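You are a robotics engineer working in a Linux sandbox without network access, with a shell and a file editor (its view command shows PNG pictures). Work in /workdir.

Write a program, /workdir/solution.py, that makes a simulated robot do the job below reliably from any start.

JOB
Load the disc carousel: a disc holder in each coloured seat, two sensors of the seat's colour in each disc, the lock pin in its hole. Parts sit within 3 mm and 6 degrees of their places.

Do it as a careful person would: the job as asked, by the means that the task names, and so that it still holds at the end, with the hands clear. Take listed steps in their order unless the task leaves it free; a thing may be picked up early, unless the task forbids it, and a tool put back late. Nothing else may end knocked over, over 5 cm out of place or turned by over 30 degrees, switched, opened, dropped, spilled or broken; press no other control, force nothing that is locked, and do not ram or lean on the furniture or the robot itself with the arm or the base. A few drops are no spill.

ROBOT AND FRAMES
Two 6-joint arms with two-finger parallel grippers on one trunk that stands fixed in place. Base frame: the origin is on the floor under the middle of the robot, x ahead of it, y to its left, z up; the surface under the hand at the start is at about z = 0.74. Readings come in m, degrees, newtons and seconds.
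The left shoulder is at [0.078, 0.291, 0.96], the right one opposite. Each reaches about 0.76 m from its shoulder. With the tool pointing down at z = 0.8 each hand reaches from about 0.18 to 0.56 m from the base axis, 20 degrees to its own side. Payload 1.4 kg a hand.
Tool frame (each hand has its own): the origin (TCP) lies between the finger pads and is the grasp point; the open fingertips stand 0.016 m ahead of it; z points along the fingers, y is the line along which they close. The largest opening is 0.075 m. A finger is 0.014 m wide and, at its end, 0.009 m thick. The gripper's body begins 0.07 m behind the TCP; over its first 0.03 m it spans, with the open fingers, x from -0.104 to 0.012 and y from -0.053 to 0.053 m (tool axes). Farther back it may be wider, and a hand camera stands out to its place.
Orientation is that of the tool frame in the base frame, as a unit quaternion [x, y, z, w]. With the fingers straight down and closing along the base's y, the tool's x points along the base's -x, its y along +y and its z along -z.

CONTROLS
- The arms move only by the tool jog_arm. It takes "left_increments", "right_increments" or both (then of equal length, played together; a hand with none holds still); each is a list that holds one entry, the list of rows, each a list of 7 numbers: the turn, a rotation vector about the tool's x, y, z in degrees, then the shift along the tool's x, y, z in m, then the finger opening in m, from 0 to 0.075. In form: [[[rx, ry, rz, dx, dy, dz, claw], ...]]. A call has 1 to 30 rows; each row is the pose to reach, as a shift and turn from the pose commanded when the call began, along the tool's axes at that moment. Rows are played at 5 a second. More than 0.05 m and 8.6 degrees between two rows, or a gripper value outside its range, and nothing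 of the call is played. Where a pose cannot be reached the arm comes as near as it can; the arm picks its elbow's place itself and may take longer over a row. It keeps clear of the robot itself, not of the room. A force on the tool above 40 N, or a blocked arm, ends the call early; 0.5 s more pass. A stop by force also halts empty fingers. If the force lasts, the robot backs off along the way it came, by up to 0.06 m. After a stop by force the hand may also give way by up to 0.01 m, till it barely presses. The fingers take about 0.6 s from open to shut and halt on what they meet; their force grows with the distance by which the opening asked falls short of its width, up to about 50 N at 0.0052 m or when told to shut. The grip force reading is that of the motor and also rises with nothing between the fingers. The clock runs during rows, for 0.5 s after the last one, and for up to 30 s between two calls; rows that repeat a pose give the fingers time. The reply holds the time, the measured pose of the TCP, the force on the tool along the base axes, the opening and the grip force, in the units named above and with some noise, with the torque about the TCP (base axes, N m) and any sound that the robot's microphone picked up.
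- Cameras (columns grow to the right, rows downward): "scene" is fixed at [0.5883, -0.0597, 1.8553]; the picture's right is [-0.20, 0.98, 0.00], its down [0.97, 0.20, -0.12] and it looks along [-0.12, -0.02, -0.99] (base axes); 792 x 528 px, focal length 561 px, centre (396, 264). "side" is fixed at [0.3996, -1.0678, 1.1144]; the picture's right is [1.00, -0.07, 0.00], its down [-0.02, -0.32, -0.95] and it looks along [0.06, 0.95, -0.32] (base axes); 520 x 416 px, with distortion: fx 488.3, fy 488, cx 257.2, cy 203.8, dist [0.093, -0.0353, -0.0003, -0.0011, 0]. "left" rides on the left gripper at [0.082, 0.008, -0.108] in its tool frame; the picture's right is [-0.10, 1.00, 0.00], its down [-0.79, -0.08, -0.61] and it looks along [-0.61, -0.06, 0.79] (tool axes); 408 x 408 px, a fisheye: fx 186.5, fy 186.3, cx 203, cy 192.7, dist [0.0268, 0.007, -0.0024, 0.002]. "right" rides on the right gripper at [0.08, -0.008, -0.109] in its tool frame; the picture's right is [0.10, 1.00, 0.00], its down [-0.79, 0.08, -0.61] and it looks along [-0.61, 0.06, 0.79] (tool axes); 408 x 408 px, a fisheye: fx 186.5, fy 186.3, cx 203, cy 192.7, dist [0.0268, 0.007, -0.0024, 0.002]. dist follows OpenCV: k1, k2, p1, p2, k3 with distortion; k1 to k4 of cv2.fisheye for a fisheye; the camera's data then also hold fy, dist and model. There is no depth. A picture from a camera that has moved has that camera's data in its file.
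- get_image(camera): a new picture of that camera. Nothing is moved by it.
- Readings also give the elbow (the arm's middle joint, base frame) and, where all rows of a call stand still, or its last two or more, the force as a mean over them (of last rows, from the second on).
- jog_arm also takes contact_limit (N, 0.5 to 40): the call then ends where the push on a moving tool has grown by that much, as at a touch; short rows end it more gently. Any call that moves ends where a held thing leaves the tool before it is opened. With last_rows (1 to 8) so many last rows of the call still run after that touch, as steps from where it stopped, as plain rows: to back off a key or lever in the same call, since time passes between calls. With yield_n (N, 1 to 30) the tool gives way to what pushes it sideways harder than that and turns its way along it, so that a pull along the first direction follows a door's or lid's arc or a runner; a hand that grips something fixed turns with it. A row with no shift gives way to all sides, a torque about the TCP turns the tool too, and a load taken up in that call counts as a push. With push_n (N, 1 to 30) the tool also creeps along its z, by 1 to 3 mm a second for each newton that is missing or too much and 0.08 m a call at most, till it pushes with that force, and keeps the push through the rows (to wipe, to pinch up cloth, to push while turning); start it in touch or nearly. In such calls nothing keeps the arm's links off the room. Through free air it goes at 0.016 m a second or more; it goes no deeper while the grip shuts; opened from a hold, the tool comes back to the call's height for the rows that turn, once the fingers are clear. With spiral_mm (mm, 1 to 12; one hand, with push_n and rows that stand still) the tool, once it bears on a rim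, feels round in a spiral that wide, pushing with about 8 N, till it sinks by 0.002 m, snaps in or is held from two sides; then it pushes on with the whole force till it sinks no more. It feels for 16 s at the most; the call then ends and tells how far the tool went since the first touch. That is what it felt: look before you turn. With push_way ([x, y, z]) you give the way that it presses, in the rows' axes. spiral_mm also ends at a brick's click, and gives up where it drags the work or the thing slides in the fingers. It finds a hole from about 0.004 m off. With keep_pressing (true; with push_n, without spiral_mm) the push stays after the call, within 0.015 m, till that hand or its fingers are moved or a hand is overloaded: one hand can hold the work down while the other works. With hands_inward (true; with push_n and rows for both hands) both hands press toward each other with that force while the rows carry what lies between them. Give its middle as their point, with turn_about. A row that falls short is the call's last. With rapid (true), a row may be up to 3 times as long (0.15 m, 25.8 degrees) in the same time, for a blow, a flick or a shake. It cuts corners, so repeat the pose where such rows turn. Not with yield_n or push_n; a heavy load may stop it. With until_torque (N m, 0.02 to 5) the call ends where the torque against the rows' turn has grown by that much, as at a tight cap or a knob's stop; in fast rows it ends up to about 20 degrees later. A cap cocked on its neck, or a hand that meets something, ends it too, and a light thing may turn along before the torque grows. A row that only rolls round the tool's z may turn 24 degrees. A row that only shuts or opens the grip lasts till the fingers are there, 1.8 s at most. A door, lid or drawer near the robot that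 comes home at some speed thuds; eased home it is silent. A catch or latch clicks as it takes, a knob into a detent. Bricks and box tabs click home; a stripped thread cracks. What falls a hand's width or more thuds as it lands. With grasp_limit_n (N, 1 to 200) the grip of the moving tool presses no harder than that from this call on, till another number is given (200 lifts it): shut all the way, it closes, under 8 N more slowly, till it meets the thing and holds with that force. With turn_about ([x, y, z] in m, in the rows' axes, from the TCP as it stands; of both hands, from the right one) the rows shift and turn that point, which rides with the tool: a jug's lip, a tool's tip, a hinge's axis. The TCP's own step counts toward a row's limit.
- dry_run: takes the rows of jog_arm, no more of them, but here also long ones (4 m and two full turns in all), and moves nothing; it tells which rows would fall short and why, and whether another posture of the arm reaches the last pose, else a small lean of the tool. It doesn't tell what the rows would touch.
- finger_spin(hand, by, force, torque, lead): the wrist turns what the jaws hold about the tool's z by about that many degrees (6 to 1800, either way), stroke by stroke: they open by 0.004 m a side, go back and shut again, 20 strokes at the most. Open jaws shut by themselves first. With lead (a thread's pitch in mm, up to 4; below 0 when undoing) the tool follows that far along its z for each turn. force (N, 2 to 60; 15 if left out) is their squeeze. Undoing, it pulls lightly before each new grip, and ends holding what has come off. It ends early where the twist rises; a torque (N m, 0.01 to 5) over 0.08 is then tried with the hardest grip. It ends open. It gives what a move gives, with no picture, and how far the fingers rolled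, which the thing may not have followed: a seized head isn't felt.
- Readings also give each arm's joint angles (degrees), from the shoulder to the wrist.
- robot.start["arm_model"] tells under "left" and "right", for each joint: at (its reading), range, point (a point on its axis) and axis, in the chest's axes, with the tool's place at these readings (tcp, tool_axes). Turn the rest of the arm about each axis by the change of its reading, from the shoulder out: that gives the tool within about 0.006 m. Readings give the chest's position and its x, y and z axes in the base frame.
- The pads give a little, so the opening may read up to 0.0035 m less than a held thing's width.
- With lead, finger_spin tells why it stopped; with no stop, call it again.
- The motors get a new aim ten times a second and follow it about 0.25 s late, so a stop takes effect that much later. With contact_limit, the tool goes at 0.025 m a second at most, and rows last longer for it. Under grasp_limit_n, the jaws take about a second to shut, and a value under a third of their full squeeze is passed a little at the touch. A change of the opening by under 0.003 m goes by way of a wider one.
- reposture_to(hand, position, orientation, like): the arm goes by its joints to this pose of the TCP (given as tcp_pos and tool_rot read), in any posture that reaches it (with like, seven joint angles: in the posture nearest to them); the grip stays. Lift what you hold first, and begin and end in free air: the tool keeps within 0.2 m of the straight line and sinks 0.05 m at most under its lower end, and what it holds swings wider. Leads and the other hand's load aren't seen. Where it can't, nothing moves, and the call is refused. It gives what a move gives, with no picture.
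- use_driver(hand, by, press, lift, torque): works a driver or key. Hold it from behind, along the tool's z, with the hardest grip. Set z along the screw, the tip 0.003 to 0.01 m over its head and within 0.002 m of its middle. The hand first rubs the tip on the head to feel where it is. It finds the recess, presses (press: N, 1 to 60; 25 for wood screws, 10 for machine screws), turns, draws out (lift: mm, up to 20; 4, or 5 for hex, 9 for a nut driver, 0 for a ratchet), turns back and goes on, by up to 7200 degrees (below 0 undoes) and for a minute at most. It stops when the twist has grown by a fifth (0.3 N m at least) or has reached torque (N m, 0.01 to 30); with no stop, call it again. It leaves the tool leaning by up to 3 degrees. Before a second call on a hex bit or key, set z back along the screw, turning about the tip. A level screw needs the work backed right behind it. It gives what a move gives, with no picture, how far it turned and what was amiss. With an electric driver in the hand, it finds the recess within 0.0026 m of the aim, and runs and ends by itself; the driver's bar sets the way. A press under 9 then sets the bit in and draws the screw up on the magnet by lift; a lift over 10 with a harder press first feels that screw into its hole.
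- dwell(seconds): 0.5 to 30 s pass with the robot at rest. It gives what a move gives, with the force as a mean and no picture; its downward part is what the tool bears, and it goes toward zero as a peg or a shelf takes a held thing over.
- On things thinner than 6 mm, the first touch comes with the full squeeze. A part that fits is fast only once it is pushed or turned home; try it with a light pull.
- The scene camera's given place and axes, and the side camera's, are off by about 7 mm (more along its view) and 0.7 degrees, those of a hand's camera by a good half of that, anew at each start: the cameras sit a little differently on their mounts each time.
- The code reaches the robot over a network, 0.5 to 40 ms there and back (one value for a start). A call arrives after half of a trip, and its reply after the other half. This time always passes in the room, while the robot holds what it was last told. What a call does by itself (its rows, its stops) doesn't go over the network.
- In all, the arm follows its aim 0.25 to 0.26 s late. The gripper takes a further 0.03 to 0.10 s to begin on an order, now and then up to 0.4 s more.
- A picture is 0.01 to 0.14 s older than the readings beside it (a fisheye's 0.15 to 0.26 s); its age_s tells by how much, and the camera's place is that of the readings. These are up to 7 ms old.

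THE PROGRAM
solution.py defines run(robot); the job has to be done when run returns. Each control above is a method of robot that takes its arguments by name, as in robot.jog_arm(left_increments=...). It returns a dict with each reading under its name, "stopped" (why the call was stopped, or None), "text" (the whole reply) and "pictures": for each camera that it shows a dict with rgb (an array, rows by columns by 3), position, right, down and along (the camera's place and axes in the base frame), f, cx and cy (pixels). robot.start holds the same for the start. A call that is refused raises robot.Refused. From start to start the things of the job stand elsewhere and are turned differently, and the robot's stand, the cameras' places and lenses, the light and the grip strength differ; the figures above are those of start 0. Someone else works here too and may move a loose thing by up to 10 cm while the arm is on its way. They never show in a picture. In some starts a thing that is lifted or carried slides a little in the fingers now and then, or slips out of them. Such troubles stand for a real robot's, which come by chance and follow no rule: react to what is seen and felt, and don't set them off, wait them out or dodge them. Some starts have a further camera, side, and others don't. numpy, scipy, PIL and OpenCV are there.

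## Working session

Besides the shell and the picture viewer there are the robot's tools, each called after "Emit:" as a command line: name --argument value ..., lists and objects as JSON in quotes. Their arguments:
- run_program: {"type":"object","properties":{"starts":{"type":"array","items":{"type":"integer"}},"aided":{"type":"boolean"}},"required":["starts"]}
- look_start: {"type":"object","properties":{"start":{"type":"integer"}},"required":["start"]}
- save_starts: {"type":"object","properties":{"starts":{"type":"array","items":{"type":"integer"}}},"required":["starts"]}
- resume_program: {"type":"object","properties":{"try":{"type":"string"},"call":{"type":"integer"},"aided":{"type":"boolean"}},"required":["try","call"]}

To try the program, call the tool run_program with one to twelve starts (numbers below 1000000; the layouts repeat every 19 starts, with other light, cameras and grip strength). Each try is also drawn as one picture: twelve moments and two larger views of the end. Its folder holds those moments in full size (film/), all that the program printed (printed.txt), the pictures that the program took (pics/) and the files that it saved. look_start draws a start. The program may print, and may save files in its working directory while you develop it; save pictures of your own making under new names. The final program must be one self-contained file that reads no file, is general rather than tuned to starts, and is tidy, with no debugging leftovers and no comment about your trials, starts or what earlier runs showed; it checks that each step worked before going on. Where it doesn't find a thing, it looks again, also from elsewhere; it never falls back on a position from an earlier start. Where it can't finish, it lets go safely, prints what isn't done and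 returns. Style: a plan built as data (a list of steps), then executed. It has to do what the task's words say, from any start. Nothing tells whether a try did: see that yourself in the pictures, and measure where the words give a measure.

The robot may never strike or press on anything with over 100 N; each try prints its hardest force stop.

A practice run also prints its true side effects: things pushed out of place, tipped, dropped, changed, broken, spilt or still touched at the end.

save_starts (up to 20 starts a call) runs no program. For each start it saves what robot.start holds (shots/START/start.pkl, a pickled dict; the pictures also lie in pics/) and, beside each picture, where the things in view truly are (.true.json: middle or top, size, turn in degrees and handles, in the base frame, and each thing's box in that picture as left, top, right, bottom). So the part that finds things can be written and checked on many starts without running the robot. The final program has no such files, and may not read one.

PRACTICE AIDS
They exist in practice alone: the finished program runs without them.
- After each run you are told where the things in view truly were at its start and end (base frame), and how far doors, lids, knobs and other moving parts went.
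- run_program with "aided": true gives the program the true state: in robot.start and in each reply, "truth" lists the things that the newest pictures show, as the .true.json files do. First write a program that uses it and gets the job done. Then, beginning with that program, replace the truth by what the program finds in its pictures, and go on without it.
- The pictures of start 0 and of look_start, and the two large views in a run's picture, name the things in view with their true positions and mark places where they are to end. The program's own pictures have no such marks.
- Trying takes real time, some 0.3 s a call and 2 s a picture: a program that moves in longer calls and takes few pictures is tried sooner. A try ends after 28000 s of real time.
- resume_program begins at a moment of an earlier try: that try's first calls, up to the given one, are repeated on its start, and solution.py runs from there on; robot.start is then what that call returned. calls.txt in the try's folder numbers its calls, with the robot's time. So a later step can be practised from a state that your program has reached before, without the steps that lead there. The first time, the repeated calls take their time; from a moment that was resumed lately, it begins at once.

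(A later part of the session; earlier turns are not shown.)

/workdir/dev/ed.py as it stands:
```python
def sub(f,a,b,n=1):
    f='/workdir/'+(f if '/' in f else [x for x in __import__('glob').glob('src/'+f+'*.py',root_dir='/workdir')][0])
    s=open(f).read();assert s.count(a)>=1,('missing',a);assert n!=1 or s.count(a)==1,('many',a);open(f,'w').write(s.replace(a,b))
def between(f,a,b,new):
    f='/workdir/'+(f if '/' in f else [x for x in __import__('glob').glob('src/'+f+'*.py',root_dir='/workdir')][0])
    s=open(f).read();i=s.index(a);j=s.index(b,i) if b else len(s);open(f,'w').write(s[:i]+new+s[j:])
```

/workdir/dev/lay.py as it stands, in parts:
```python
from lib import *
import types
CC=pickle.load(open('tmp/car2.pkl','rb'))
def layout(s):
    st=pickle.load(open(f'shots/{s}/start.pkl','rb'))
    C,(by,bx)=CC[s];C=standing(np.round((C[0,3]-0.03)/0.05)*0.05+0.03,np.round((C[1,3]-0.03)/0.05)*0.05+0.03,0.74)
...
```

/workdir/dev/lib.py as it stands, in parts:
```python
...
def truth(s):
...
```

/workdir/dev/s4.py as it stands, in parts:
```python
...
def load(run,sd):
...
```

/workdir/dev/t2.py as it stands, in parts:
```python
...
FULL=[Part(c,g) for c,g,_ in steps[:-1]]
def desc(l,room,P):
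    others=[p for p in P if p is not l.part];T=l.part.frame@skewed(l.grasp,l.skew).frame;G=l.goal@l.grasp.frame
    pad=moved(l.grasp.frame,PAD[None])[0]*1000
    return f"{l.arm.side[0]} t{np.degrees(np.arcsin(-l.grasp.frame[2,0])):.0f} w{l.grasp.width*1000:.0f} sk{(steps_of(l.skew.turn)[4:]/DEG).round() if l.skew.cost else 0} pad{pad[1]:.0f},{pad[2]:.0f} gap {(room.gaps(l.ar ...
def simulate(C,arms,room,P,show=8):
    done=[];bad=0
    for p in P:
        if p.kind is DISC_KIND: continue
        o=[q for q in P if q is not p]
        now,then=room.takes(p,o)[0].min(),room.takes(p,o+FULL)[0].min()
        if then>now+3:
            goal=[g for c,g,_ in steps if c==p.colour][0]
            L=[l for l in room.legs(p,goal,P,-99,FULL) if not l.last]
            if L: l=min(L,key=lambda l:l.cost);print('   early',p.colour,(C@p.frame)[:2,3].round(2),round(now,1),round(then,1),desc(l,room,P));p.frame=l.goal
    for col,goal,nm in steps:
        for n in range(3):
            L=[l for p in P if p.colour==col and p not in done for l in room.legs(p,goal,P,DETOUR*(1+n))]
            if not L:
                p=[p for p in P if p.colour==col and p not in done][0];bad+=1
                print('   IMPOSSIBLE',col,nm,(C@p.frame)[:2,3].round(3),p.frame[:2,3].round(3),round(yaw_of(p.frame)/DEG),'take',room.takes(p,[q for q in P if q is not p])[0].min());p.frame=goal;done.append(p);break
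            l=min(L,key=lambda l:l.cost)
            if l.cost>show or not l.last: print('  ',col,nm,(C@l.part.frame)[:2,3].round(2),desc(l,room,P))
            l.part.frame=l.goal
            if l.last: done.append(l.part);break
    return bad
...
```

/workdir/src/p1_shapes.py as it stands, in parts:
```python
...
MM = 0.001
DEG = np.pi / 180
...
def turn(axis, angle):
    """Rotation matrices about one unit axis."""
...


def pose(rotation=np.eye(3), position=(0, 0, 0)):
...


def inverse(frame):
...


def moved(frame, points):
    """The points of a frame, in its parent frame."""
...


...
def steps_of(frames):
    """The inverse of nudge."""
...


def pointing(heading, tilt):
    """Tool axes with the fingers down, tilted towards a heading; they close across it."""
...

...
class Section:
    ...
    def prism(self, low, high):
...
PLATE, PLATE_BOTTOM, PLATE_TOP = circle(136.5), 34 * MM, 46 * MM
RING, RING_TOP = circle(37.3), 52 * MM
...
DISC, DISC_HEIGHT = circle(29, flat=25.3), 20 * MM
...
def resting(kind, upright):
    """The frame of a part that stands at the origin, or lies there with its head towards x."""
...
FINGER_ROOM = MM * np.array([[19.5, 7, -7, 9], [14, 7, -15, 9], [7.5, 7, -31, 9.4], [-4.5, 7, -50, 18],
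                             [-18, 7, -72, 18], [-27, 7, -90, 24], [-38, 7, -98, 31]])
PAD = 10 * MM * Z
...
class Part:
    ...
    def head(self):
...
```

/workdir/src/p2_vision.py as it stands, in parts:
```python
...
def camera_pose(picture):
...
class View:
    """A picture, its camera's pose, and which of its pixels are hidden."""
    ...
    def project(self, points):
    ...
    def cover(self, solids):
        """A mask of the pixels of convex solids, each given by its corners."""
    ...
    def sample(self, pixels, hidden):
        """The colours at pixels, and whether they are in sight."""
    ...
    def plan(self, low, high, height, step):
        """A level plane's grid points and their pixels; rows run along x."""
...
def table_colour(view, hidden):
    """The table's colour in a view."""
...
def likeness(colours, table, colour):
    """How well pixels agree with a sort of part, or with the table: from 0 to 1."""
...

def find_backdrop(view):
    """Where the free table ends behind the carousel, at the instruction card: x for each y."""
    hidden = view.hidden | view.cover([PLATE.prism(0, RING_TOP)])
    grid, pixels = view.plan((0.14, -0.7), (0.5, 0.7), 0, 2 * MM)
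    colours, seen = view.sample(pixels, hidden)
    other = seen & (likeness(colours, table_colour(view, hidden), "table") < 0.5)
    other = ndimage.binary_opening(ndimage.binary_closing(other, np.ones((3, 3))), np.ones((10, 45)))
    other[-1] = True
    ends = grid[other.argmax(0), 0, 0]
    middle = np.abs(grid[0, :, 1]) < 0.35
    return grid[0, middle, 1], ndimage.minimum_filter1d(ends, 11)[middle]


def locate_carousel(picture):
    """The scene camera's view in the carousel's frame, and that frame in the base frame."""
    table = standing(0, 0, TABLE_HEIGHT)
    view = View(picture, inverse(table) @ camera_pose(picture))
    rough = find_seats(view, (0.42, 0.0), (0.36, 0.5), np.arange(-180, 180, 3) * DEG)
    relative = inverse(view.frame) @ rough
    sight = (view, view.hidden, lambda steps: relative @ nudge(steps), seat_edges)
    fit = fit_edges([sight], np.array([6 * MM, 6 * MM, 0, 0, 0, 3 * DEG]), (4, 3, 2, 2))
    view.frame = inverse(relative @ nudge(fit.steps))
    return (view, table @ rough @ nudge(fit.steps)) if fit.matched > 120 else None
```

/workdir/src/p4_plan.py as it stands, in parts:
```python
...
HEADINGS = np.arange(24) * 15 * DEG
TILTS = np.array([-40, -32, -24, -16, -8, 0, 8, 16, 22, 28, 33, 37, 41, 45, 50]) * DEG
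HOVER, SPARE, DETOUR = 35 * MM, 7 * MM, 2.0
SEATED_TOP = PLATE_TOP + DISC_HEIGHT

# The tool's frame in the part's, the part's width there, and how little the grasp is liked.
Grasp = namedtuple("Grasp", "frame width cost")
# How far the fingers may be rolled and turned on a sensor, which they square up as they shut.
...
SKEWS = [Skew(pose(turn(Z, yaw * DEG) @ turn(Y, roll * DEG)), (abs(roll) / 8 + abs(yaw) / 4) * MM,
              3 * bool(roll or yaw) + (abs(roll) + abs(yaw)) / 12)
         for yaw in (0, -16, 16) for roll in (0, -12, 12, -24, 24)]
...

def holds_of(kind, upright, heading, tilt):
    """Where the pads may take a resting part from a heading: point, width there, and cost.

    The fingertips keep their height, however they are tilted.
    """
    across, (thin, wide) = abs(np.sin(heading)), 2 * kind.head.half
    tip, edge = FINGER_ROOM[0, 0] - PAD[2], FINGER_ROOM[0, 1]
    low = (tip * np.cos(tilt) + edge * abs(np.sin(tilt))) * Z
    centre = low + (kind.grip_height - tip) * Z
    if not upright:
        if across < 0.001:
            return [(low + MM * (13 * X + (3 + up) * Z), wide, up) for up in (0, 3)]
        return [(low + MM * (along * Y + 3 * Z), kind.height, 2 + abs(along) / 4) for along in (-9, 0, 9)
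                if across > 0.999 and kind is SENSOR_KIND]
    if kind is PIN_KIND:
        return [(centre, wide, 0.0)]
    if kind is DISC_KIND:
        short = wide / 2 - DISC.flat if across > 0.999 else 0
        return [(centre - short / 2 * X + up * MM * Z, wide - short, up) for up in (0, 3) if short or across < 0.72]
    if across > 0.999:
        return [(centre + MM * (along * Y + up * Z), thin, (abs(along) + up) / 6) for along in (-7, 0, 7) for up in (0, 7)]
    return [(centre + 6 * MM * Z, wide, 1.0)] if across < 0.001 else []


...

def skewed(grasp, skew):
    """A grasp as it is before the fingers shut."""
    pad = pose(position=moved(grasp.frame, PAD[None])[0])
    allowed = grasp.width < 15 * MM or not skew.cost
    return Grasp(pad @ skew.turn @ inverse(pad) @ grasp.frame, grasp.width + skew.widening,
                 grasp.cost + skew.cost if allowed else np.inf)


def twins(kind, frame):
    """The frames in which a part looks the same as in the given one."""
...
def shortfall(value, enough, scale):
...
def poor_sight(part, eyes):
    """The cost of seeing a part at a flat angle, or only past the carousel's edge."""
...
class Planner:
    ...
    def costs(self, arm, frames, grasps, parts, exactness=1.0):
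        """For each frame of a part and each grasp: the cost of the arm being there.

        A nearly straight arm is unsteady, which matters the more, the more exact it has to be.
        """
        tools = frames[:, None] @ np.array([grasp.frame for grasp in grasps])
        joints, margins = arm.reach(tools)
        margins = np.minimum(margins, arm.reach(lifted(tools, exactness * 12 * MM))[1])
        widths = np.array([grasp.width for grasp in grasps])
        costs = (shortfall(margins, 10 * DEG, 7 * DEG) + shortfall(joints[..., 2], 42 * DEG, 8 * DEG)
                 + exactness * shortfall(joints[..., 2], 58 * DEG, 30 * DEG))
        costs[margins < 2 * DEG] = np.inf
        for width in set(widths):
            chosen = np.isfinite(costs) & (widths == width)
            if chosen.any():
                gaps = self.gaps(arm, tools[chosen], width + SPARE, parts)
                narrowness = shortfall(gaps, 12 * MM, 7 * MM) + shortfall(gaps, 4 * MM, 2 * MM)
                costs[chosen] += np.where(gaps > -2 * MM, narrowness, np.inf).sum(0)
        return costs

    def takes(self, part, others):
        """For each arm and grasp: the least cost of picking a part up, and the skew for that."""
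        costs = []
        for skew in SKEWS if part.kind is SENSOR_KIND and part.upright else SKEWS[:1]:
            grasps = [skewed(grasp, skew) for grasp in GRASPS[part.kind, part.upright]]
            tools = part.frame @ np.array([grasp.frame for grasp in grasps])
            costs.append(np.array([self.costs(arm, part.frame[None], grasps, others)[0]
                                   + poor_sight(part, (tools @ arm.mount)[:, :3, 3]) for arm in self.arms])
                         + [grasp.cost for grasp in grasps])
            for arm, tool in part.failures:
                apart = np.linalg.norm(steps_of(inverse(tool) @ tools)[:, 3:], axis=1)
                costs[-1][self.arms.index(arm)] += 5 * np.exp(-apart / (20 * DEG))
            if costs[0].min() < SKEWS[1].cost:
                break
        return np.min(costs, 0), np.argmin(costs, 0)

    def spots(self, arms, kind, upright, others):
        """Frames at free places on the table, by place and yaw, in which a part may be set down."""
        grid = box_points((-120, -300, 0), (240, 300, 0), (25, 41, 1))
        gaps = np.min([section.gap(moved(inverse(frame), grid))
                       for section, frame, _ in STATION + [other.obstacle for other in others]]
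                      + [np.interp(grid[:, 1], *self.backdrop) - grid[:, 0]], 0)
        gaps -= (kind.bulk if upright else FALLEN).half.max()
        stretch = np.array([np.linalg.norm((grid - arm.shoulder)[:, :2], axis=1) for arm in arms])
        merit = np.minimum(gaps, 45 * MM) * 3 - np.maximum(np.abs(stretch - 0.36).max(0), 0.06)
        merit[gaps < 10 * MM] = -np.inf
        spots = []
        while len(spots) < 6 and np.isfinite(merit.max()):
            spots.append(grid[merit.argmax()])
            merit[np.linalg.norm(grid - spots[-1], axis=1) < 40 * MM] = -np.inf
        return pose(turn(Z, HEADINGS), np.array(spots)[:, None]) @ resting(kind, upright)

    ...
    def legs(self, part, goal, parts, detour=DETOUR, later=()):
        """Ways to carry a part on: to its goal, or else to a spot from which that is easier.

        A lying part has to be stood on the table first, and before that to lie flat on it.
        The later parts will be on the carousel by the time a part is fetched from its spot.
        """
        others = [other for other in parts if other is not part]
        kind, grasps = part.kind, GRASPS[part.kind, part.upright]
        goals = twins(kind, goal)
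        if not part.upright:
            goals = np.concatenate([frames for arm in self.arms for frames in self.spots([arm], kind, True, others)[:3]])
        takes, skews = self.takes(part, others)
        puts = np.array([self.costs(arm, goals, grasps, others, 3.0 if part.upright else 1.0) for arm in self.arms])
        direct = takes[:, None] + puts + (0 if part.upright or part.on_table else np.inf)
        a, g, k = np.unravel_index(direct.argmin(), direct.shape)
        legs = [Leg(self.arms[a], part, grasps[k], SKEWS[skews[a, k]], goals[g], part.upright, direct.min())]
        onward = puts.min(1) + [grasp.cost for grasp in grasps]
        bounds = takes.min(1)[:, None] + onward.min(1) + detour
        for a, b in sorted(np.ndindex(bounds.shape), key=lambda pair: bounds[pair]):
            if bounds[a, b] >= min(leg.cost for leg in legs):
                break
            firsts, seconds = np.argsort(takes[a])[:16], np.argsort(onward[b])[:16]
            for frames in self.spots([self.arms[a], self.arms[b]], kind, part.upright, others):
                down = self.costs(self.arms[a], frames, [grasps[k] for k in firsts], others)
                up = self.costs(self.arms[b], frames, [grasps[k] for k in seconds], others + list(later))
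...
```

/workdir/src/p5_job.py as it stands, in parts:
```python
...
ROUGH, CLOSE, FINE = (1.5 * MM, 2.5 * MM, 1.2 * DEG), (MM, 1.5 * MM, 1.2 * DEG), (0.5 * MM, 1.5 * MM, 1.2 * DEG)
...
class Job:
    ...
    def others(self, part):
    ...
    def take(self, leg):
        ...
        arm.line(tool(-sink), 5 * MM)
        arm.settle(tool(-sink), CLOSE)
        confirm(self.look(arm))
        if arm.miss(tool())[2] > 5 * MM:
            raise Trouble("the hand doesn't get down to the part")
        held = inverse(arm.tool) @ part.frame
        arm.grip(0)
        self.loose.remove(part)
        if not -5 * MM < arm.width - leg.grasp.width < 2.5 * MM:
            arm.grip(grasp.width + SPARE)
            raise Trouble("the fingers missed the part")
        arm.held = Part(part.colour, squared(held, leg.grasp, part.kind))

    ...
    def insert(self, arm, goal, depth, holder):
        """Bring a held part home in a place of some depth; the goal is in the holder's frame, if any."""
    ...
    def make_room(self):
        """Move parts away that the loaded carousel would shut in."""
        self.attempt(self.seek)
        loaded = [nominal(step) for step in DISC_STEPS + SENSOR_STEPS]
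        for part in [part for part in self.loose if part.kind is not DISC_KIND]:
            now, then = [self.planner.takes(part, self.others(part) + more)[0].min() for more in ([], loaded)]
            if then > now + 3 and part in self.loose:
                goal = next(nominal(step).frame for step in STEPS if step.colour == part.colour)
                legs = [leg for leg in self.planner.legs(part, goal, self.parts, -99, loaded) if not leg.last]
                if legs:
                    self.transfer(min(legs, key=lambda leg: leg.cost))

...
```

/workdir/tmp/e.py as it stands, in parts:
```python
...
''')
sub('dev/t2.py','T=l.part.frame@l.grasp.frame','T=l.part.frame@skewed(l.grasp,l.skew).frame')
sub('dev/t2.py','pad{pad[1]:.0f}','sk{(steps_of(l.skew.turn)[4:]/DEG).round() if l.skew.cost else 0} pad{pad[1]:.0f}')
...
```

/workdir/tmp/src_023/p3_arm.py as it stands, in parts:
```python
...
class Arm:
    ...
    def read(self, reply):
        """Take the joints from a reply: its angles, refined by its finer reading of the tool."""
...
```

View /workdir/tmp/a.png

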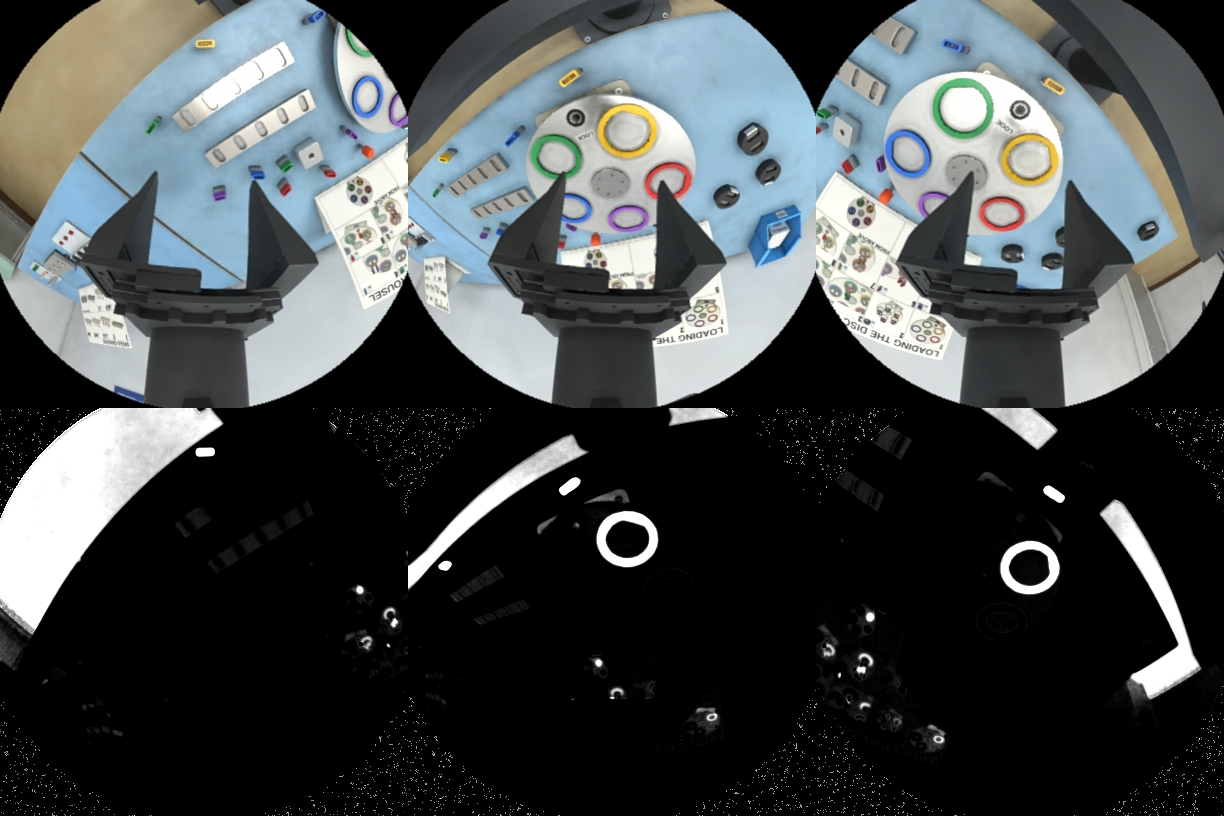

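```bash
cd /workdir; export OMP_NUM_THREADS=1 OPENBLAS_NUM_THREADS=1; ls shots | tr '\n' ' '; cat > tmp/q.py <<'E'
import sys;sys.path.insert(0,'dev')
from lib import *
import os
def ch(c,table):
    r,g,b=np.moveaxis((np.maximum(c,0)+4)/(table+4),-1,0);z=((2*r-g-b)/np.sqrt(6)+1j*(g-b)/np.sqrt(2))/((r+g+b)/3);return abs(z),np.angle(z)/DEG
for s in sorted(map(int,os.listdir('shots'))):
    st=pickle.load(open(f'shots/{s}/start.pkl','rb'));r=locate_carousel(st['pictures']['scene'])
    if r is None: print(s,'no carousel');continue
    v,C=r;row=[]
    for cam in ('scene','left','right'):
        if cam!='scene': v=View(st['pictures'][cam],inverse(C)@camera_pose(st['pictures'][cam]))
        table=table_colour(v,v.hidden|v.cover([PLATE.prism(PLATE_BOTTOM,RING_TOP)]))
        S,H=ch(cv2.blur(v.rgb,(2,2)),table);m=((S>0.25)&(abs(H-30)<20)&(v.border==0)&(v.rgb.min(-1)>20)).astype(np.uint8)
        fl=cv2.erode(m,np.ones((15,15)))>0
        out=cam[0]+' floor '+(str(np.percentile(S[fl],[5,50,99]).round(2).tolist())+str(round(np.median(H[fl]))) if fl.sum()>50 else '-')
        if cam=='scene':
            for p in truth(s):
                if p.colour=='yellow':
                    u=v.project(moved(inverse(C),p.head[None]))[0].round().astype(int);w=(slice(u[1]-12,u[1]+13),slice(u[0]-12,u[0]+13))
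                    S1,H1=ch(v.rgb,table);a=S1[w][(S1[w]>0.36)&(abs(H1[w]-34)<14)]
                    if len(a)>5: out+=f' y{len(a)}'+str(np.percentile(a,[25,50,90]).round(2).tolist())
        row.append(out)
    print(s,' | '.join(row))
E
python3 tmp/q.py
```

```text
0 1 10 11 12 13 14 15 16 17 18 2 3 4 5 6 7 8 9 0 s floor [0.44, 0.48, 0.52]28 y88[0.55, 0.71, 1.12] y100[0.54, 0.68, 1.0] | l floor [0.4, 0.47, 0.61]27 | r floor [0.42, 0.47, 0.52]27
1 s floor [0.25, 0.46, 0.5]26 y282[0.57, 0.7, 1.09] y124[0.6, 0.7, 1.04] | l floor [0.26, 0.51, 0.55]28 | r floor [0.44, 0.46, 0.53]27
2 s floor [0.26, 0.48, 0.53]26 y128[0.53, 0.69, 1.18] y139[0.54, 0.67, 0.98] | l floor [0.26, 0.47, 0.72]27 | r floor [0.43, 0.47, 0.51]27
3 s floor [0.44, 0.47, 0.52]29 y109[0.54, 0.75, 1.28] y90[0.47, 0.56, 1.19] | l floor [0.28, 0.48, 0.66]28 | r floor [0.41, 0.43, 0.5]27
4 s floor [0.42, 0.46, 0.52]29 y34[0.47, 0.54, 0.67] y63[0.48, 0.53, 0.73] | l floor [0.28, 0.48, 0.69]28 | r floor [0.41, 0.43, 0.5]27
5 s floor [0.42, 0.48, 0.52]29 y69[0.46, 0.56, 0.79] y53[0.45, 0.53, 0.73] | l floor [0.26, 0.45, 0.72]27 | r floor [0.43, 0.47, 0.52]27
6 s floor [0.26, 0.48, 0.54]27 y67[0.55, 0.73, 1.03] y67[0.63, 0.77, 1.28] | l floor [0.26, 0.5, 0.72]28 | r floor [0.29, 0.45, 0.63]27
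7 s floor [0.43, 0.49, 0.53]27 y56[0.44, 0.48, 0.7] y57[0.4, 0.46, 0.87] | l floor [0.26, 0.5, 0.75]27 | r floor [0.44, 0.46, 0.52]27
8 s floor [0.42, 0.46, 0.51]28 y68[0.51, 0.68, 1.25] y60[0.5, 0.65, 1.3] | l floor [0.26, 0.49, 0.71]27 | r floor [0.41, 0.44, 0.72]27
9 s floor [0.26, 0.49, 0.71]26 y85[0.51, 0.72, 1.09] y98[0.52, 0.71, 1.13] | l floor [0.26, 0.47, 0.71]27 | r floor [0.41, 0.47, 0.52]27
10 s floor [0.27, 0.47, 0.53]26 y136[0.52, 0.59, 0.87] y50[0.46, 0.57, 1.26] | l floor [0.26, 0.49, 0.82]26 | r floor [0.27, 0.45, 0.53]26
11 s floor [0.43, 0.48, 0.54]28 y144[0.51, 0.65, 1.17] | l floor [0.28, 0.48, 0.71]28 | r floor [0.42, 0.46, 0.51]28
12 s floor [0.26, 0.47, 0.53]26 y77[0.56, 0.77, 1.23] y89[0.54, 0.64, 1.03] | l floor [0.26, 0.47, 0.68]27 | r floor [0.4, 0.47, 0.52]27
13 s floor [0.37, 0.5, 0.69]27 y68[0.55, 0.8, 1.1] y78[0.57, 0.82, 1.28] | l floor [0.26, 0.47, 0.76]26 | r floor [0.27, 0.49, 0.55]27
14 s floor [0.43, 0.47, 0.53]28 y151[0.47, 0.61, 0.95] y121[0.54, 0.7, 1.18] | l floor [0.27, 0.48, 0.69]27 | r floor [0.42, 0.46, 0.51]27
15 s floor [0.25, 0.28, 0.7]23 y11[0.43, 0.57, 0.69] y40[0.48, 0.55, 0.97] | l floor [0.26, 0.5, 0.78]28 | r floor [0.42, 0.44, 0.51]27
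16 s floor [0.43, 0.46, 0.51]29 y28[0.43, 0.54, 0.72] | l floor [0.27, 0.51, 0.56]29 | r floor [0.46, 0.48, 0.58]28
17 s floor [0.45, 0.5, 0.55]27 y43[0.4, 0.46, 0.61] | l floor [0.26, 0.49, 0.56]27 | r floor [0.27, 0.45, 0.53]26
18 s floor [0.46, 0.49, 0.53]27 y122[0.41, 0.42, 0.79] | l floor [0.26, 0.5, 0.78]27 | r floor [0.32, 0.45, 0.59]27
```

```bash
cd /workdir; export OMP_NUM_THREADS=1 OPENBLAS_NUM_THREADS=1; python3 - <<'E'
import sys;sys.path.insert(0,'dev')
from ed import *
between('p4',"def holds_of(","def skewed(",'''def pad_at(height, tilt):
    """Where the pads are when the tips of tilted fingers are as low as for upright pads at some height."""
    tip, edge = FINGER_ROOM[0, 0] - PAD[2], FINGER_ROOM[0, 1]
    return (height - tip + tip * np.cos(tilt) + edge * abs(np.sin(tilt))) * Z


def square_holds(kind, upright, heading, tilt):
    """Where the pads may take a resting part squarely from a heading: point, width there, and cost."""
    across, (thin, wide) = abs(np.sin(heading)), 2 * kind.head.half
    centre = pad_at(kind.grip_height if upright else 12.5 * MM, tilt)
    if not upright:
        if across < 0.001:
            return [(centre + MM * (13 * X + up * Z), wide, up) for up in (0, 3)]
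        return [(centre + along * MM * Y, kind.height, 2 + abs(along) / 4) for along in (-9, 0, 9)
                if across > 0.999 and kind is SENSOR_KIND]
    if kind is PIN_KIND:
        return [(centre, wide, 0.0)]
    if kind is DISC_KIND:
        short = wide / 2 - DISC.flat if across > 0.999 else 0
        return [(centre - short / 2 * X + up * MM * Z, wide - short, up) for up in (0, 3) if short or across < 0.72]
    if across > 0.999:
        return [(centre + MM * (along * Y + up * Z), thin, (abs(along) + up) / 6) for along in (-7, 0, 7) for up in (0, 7)]
    return [(centre + 6 * MM * Z, wide, 1.0)] if across < 0.001 else []


def rough_holds(kind, upright, heading, tilt):
    """Holds askew or off the middle, which only do for carrying a hemmed-in part to a free spot."""
    ahead, aside, _ = turn(Z, heading).T
    span = kind.head.points @ aside[:2]
    centre = pad_at(kind.grip_height, tilt) + (span.max() + span.min()) / 2 * aside
    alongs, ups = ((-15, -8, 0, 8, 15), (0, 3)) if kind is DISC_KIND else ((-5, 0, 5), (-4, 7 * (kind is SENSOR_KIND)))
    return [(centre + MM * (along * ahead + up * Z), np.round(np.ptp(span), 3), ROUGH_COST + 2 * (along / alongs[-1]) ** 2)
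            for along in alongs for up in ups if upright]


def grasps_of(holds, headings):
    return {(kind, upright): [Grasp(inverse(resting(kind, upright)) @ pose(axes, point - axes @ PAD),
                                    width, cost + (tilt / (28 * DEG)) ** 2, holds is square_holds)
                              for heading in headings for tilt, axes in zip(TILTS, pointing(heading, TILTS))
                              for point, width, cost in holds(kind, upright, heading, tilt)]
            for kind in (DISC_KIND, SENSOR_KIND, PIN_KIND) for upright in (True, False)}


GRASPS, ROUGH_GRASPS = grasps_of(square_holds, HEADINGS), grasps_of(rough_holds, np.arange(0, 360, 7.5) * DEG)


''')
sub('p4','''# The tool's frame in the part's, the part's width there, and how little the grasp is liked.
Grasp = namedtuple("Grasp", "frame width cost")''','''# The tool's frame in the part's, the part's width there, and how little the grasp is liked.
Grasp = namedtuple("Grasp", "frame width cost square")''')
sub('p4',"HOVER, SPARE, DETOUR = 35 * MM, 7 * MM, 2.0","HOVER, SPARE, DETOUR, ROUGH_COST = 35 * MM, 7 * MM, 2.0, 2.0")
sub('p4',"grasp.cost + skew.cost if allowed else np.inf)","grasp.cost + skew.cost if allowed else np.inf, grasp.square)")
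between('p4',"    def takes(","    def spots(",'''    def take_costs(self, part, grasps, others):
        """For each arm and grasp: the cost of picking a part up."""
        tools = part.frame @ np.array([grasp.frame for grasp in grasps])
        costs = np.array([self.costs(arm, part.frame[None], grasps, others)[0]
                          + poor_sight(part, (tools @ arm.mount)[:, :3, 3]) for arm in self.arms])
        for arm, tool in part.failures:
            apart = np.linalg.norm(steps_of(inverse(tool) @ tools)[:, 3:], axis=1)
            costs[self.arms.index(arm)] += 5 * np.exp(-apart / (20 * DEG))
        return costs + [grasp.cost for grasp in grasps]

    def takes(self, part, others):
        """Grasps for a part, the square ones first; for each arm and grasp the least cost, and the skew for that."""
        grasps, rough = GRASPS[part.kind, part.upright], ROUGH_GRASPS[part.kind, part.upright]
        costs = [self.take_costs(part, grasps, others)]
        if part.kind is SENSOR_KIND and part.upright and costs[0].min() > SKEWS[1].cost:
            costs += [self.take_costs(part, [skewed(grasp, skew) for grasp in grasps], others) for skew in SKEWS[1:]]
        costs, skews = np.min(costs, 0), np.argmin(costs, 0)
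        if rough and costs.min() > ROUGH_COST + DETOUR:
            grasps, costs = grasps + rough, np.c_[costs, self.take_costs(part, rough, others)]
        return grasps, costs, np.pad(skews, ((0, 0), (0, len(grasps) - skews.shape[1])))

''')
between('p4','''        kind, grasps = part.kind, GRASPS[part.kind, part.upright]''',"        a, g, k = ",'''        kind, squares = part.kind, GRASPS[part.kind, part.upright]
        goals = twins(kind, goal)
        if not part.upright:
            goals = np.concatenate([frames for arm in self.arms for frames in self.spots([arm], kind, True, others)[:3]])
        grasps, takes, skews = self.takes(part, others)
        puts = np.array([self.costs(arm, goals, squares, others, 3.0 if part.upright else 1.0) for arm in self.arms])
        direct = takes[:, None, :len(squares)] + puts + (0 if part.upright or part.on_table else np.inf)
''')
sub('p4',"onward = puts.min(1) + [grasp.cost for grasp in grasps]","onward = puts.min(1) + [grasp.cost for grasp in squares]")
sub('p5',"self.others(part) + more)[0].min()","self.others(part) + more)[1].min()")
sub('p5',"        if not -5 * MM < arm.width - leg.grasp.width < 2.5 * MM:","        if not (leg.grasp.width - 5 * MM if grasp.square else 4 * MM) < arm.width < leg.grasp.width + 2.5 * MM:")
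s=open('dev/t2.py').read().replace("room.takes(p,o)[0]","room.takes(p,o)[1]").replace("room.takes(p,o+FULL)[0]","room.takes(p,o+FULL)[1]").replace("if q is not p])[0].min()","if q is not p])[1].min()").replace('return f"{l.arm.side[0]} t','return f"{l.arm.side[0]}{\'\' if l.grasp.square else \' ROUGH\'} t');open('dev/t2.py','w').write(s)
E
time python3 -c "
import sys;sys.path.insert(0,'dev')
from lib import *
print({(k[0].name,k[1]):(len(GRASPS[k]),len(ROUGH_GRASPS[k])) for k in GRASPS})"
(python3 dev/t2.py 0 1 2 3 4 5 6 7 8 9 > tmp/t2a.txt &  python3 dev/t2.py 10 11 12 13 14 15 16 17 18 > tmp/t2b.txt; wait); cat tmp/t2a.txt tmp/t2b.txt | grep -v 'black.*gap \[1[0-9], [12][0-9], [0-9][0-9][0-9]'
```

```text
{('disc holder', True): (480, 7200), ('disc holder', False): (60, 0), ('sensor', True): (210, 4320), ('sensor', False): (150, 0), ('lock pin', True): (360, 4320), ('lock pin', False): (60, 0)}
== 0 [ 0.48 -0.12]
   green outer [ 0.67 -0.19] r t22 w11 sk[-24.   0.] pad0,28 gap [16, 14, 391]/2 elb 48/110 c8.5
   purple outer [ 0.43 -0.26] r ROUGH t-16 w17 sk0 pad0,35 gap [30, 4, 169]/20 elb 116/67 c7.8 ->[-0.12  0.15]
  t 13.9
== 1 [ 0.38 -0.02]
   early green [0.22 0.04] 3.0 6.9 r ROUGH t8 w25 sk0 pad-0,34 gap [30, 5, 12]/15 elb 104/104 c-96.0 ->[ 0.06 -0.3 ]
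   purple outer [ 0.24 -0.23] r t-0 w11 sk0 pad0,26 gap [23, 9, 15]/15 elb 142/89 c3.6 ->[ 0.06 -0.3 ]
   yellow outer [ 0.29 -0.15] r t-8 w11 sk0 pad7,27 gap [22, 4, 64]/14 elb 136/107 c5.4 ->[ 0.06 -0.3 ]
  t 16.8
== 2 [ 0.43 -0.02]
   black blue [0.61 0.07] l t28 w54 sk0 pad0,20 gap [14, 4, 307]/14 elb 42/127 c7.3 ->[-0.12  0.18]
  t 8.7
== 3 [ 0.38 -0.07]
   blue outer [ 0.32 -0.22] r ROUGH t-8 w25 sk0 pad0,34 gap [30, 11, 65]/14 elb 141/69 c5.1 ->[-0.08  0.18]
  t 13.2
== 4 [ 0.38 -0.17]
   yellow outer [ 0.22 -0.16] l ROUGH t8 w25 sk0 pad1,34 gap [30, 2, 13]/14 elb 62/108 c9.9 ->[-0.12  0.16]
  t 11.8
== 5 [ 0.43 -0.12]
   black blue [ 0.26 -0.11] l t16 w58 sk0 pad0,20 gap [15, 11, 7]/14 elb 71/118 c6.9 ->[-0.12  0.2 ]
   green outer [ 0.33 -0.24] r ROUGH t-16 w24 sk0 pad0,24 gap [19, 5, 62]/19 elb 145/58 c7.5 ->[-0.12  0.18]
   yellow outer [ 0.62 -0.1 ] r t28 w11 sk0 pad0,28 gap [22, 11, 300]/20 elb 45/81 c5.9 ->[-0.12  0.16]
  t 13.6
== 6 [ 0.38 -0.07]
   black blue [0.51 0.07] l t8 w58 sk0 pad0,19 gap [9, 20, 282]/14 elb 48/133 c4.7 ->[-0.12  0.18]
   blue outer [ 0.29 -0.19] r t-8 w11 sk0 pad7,34 gap [30, 1, 56]/2 elb 143/70 c9.0
   red outer [ 0.23 -0.25] r t-8 w25 sk0 pad0,33 gap [29, 10, 5]/20 elb 138/58 c5.0 ->[-0.03  0.2 ]
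  t 12.6
== 7 [ 0.38 -0.17]
   green outer [ 0.22 -0.28] r ROUGH t8 w24 sk0 pad0,34 gap [30, 5, 8]/20 elb 156/108 c7.7 ->[-0.12  0.16]
   red outer [ 0.33 -0.32] r ROUGH t-8 w24 sk0 pad0,34 gap [30, 12, 73]/14 elb 135/91 c5.1 ->[-0.12  0.16]
   yellow outer [ 0.27 -0.28] r t-0 w25 sk0 pad0,32 gap [29, 1, 7]/13 elb 151/123 c9.0
  t 20.6
== 8 [ 0.38 -0.07]
   early red [ 0.2  -0.11] 2.4 5.9 l ROUGH t8 w24 sk0 pad0,34 gap [30, 9, 10]/14 elb 85/134 c-96.6 ->[-0.12  0.2 ]
   purple outer [ 0.43 -0.22] r t-8 w25 sk0 pad0,33 gap [29, 5, 178]/13 elb 112/108 c5.2 ->[ 0.06 -0.3 ]
   yellow outer [ 0.52 -0.01] r ROUGH t16 w19 sk0 pad0,35 gap [30, 6, 228]/19 elb 39/95 c8.2 ->[-0.12  0.15]
  t 15.9
== 9 [ 0.48 -0.02]
   green outer [ 0.39 -0.14] r ROUGH t33 w19 sk0 pad-4,35 gap [30, 4, 112]/16 elb 133/76 c11.4 ->[ 0.06 -0.3 ]
   yellow outer [ 0.59 -0.14] r ROUGH t-16 w13 sk0 pad0,35 gap [30, 5, 343]/20 elb 44/65 c6.6 ->[ 0.06 -0.3 ]
  t 16.2
== 10 [ 0.38 -0.07]
   blue outer [0.52 0.04] l t16 w11 sk0 pad0,28 gap [23, 10, 289]/20 elb 47/139 c3.5 ->[-0.12  0.2 ]
   yellow outer [ 0.27 -0.17] l ROUGH t22 w24 sk0 pad0,35 gap [30, 3, 12]/20 elb 56/144 c9.4 ->[-0.12  0.2 ]
  t 13.0
== 11 [0.43 0.03]
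   blue outer [0.28 0.01] l ROUGH t8 w21 sk0 pad-0,34 gap [30, 9, 7]/20 elb 111/65 c8.0 ->[-0.12 -0.14]
   purple outer [ 0.52 -0.09] r ROUGH t-8 w24 sk0 pad0,34 gap [30, 5, 298]/11 elb 45/128 c7.4 ->[-0.12 -0.14]
  t 18.2
== 12 [ 0.48 -0.02]
   early purple [ 0.63 -0.06] 8.1 13.6 r ROUGH t37 w24 sk0 pad0,35 gap [30, 4, 306]/12 elb 38/103 c-88.6 ->[ 0.06 -0.3 ]
   black blue [0.61 0.11] l t28 w58 sk0 pad0,20 gap [14, 5, 294]/11 elb 44/133 c8.9 ->[-0.12  0.14]
   red outer [ 0.5  -0.19] r t-8 w25 sk0 pad0,33 gap [29, 6, 275]/20 elb 53/53 c6.8 ->[-0.12  0.15]
  t 9.4
== 13 [ 0.43 -0.07]
   purple outer [ 0.37 -0.21] r ROUGH t-16 w19 sk0 pad0,24 gap [19, 6, 115]/13 elb 132/75 c6.7 ->[-0.12  0.15]
   red outer [ 0.29 -0.22] r t-0 w11 sk0 pad0,26 gap [23, 18, 60]/20 elb 140/68 c3.0 ->[-0.12  0.15]
  t 12.3
== 14 [ 0.43 -0.02]
   black blue [0.57 0.09] l t-24 w58 sk0 pad0,20 gap [14, 4, 333]/13 elb 53/142 c6.7 ->[-0.12  0.18]
   red outer [ 0.33 -0.16] r t28 w11 sk0 pad0,28 gap [22, 6, 64]/17 elb 142/75 c4.9 ->[-0.12  0.15]
  t 7.4
== 15 [ 0.38 -0.12]
   early yellow [ 0.23 -0.08] 16.4 inf r t37 w11 sk[-12.   0.] pad-7,35 gap [26, 2, 3]/20 elb 109/111 c-82.6 ->[-0.12  0.24]
   blue outer [ 0.44 -0.25] r ROUGH t-0 w24 sk0 pad0,33 gap [30, 5, 217]/20 elb 96/66 c7.6 ->[-0.08  0.18]
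   red outer [ 0.32 -0.26] r t-16 w25 sk0 pad0,34 gap [29, 3, 41]/13 elb 150/101 c6.6 ->[ 0.06 -0.3 ]
  t 16.2
== 16 [ 0.33 -0.12]
   black blue [0.21 0.01] l ROUGH t-32 w58 sk0 pad14,23 gap [13, 4, 1]/13 elb 139/99 c15.9 ->[-0.08  0.2 ]
   green outer [ 0.2  -0.27] r ROUGH t-16 w25 sk0 pad1,35 gap [30, 8, 4]/20 elb 142/71 c10.5 ->[0.02 0.2 ]
   blue outer [ 0.59 -0.35] r ROUGH t-16 w19 sk0 pad0,35 gap [14, 20, 312]/15 elb 58/69 c5.3 ->[-0.09  0.2 ]
   yellow outer [ 0.17 -0.38] r ROUGH t-24 w25 sk0 pad-2,35 gap [30, 12, 4]/20 elb 134/92 c9.6 ->[ 0.16 -0.3 ]
  t 20.6
== 17 [ 0.38 -0.12]
   blue outer [ 0.28 -0.24] r ROUGH t-8 w13 sk0 pad0,34 gap [30, 5, 16]/20 elb 153/65 c6.4 ->[-0.09  0.18]
   yellow outer [ 0.43 -0.26] r ROUGH t-0 w22 sk0 pad0,22 gap [19, 4, 198]/19 elb 103/82 c7.7 ->[-0.12  0.16]
  t 17.2
== 18 [ 0.38 -0.12]
   black blue [0.22 0.03] l t-16 w58 sk0 pad0,20 gap [15, 20, 13]/15 elb 126/114 c4.7 ->[-0.12  0.18]
   red outer [ 0.28 -0.26] r t-8 w11 sk0 pad0,27 gap [22, 11, 12]/14 elb 153/75 c3.2 ->[-0.12  0.21]
   yellow outer [ 0.21 -0.24] r ROUGH t-0 w22 sk0 pad0,33 gap [30, 12, 12]/20 elb 151/82 c5.0 ->[-0.12  0.16]
  t 11.6
real	0m0.827s
user	0m0.742s
sys	0m0.055s
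```

```bash
cd /workdir; export OMP_NUM_THREADS=1 OPENBLAS_NUM_THREADS=1; python3 - <<'E'
import sys;sys.path.insert(0,'dev')
from ed import *
between('p4',"    ahead, aside, _ = turn(Z, heading).T","def grasps_of",'''    (ahead, aside, _), holds = turn(Z, heading).T, []
    alongs, ups = ((-15, -8, 0, 8, 15), (0, 3)) if kind is DISC_KIND else ((-5, 0, 5), (-4, 7 * (kind is SENSOR_KIND)))
    for up in ups if upright else ():
        span = (kind.bulk if up < 0 else kind.head).points @ aside[:2]
        centre = pad_at(kind.grip_height + up * MM, tilt) + (span.max() + span.min()) / 2 * aside
        holds += [(centre + along * MM * ahead, np.round(np.ptp(span), 3), ROUGH_COST + 2 * (along / alongs[-1]) ** 2)
                  for along in alongs]
    return holds


''')
sub('p4',"shortfall(gaps, 4 * MM, 2 * MM)","shortfall(gaps, 5 * MM, 1.8 * MM)")
# table edge
between('p2',"def find_backdrop(","def locate_carousel",'''def find_backdrop(view):
    """Where the free table ends behind the carousel, at the instruction card: x for each y."""
    hidden = view.hidden | view.cover([PLATE.prism(0, RING_TOP)])
    grid, pixels = view.plan((0.14, -0.7), (0.5, 0.7), 0, 2 * MM)
    colours, seen = view.sample(pixels, hidden)
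    other = seen & (likeness(colours, table_colour(view, hidden), "table") < 0.5)
    other = ndimage.binary_opening(ndimage.binary_closing(other, np.ones((3, 3))), np.ones((10, 45)))
    other[-1] = True
    ends = grid[other.argmax(0), 0, 0]
    middle = np.abs(grid[0, :, 1]) < 0.35
    return grid[0, middle, 1], ndimage.minimum_filter1d(ends, 11)[middle]


def find_brink(view):
    """The x of the table's near edge."""
    hidden = view.hidden | view.cover([PLATE.prism(0, RING_TOP)])
    grid, pixels = view.plan((-0.4, -0.45), (-0.1, 0.45), 0, 2 * MM)
    colours, seen = view.sample(pixels, hidden)
    table = likeness(colours, table_colour(view, hidden), "table") * seen
    return grid[(table.sum(1) > 0.4 * seen.sum(1)).argmax(), 0, 0]


''')
E
cat > tmp/q.py <<'E'
import sys;sys.path.insert(0,'dev')
from lib import *
for s in range(19):
    st=pickle.load(open(f'shots/{s}/start.pkl','rb'));v,C=locate_carousel(st['pictures']['scene'])
    P=truth(s);print(s,round(find_brink(v),3),round(min((inverse(C)@p.frame)[0,3] for p in P),3),find_backdrop(v)[1].min().round(3),round(max((inverse(C)@p.frame)[0,3] for p in P),3))
E
python3 tmp/q.py
```

```text
0 -0.19 -0.16 0.242 0.188
1 -0.19 -0.181 0.25 0.149
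2 -0.19 -0.17 0.142 0.177
3 -0.188 -0.156 0.142 0.146
4 -0.192 -0.165 0.224 0.163
5 -0.192 -0.168 0.226 0.186
6 -0.192 -0.139 0.142 0.192
7 -0.19 -0.165 0.242 0.178
8 -0.19 -0.178 0.142 0.165
9 -0.186 -0.152 0.186 0.222
10 -0.19 -0.16 0.142 0.206
11 -0.192 -0.145 0.234 0.174
12 -0.192 -0.163 0.142 0.178
13 -0.192 -0.143 0.142 0.238
14 -0.19 -0.176 0.142 0.168
15 -0.192 -0.16 0.142 0.217
16 -0.172 -0.155 0.214 0.263
17 -0.19 -0.161 0.25 0.174
18 -0.19 -0.174 0.142 0.148
```

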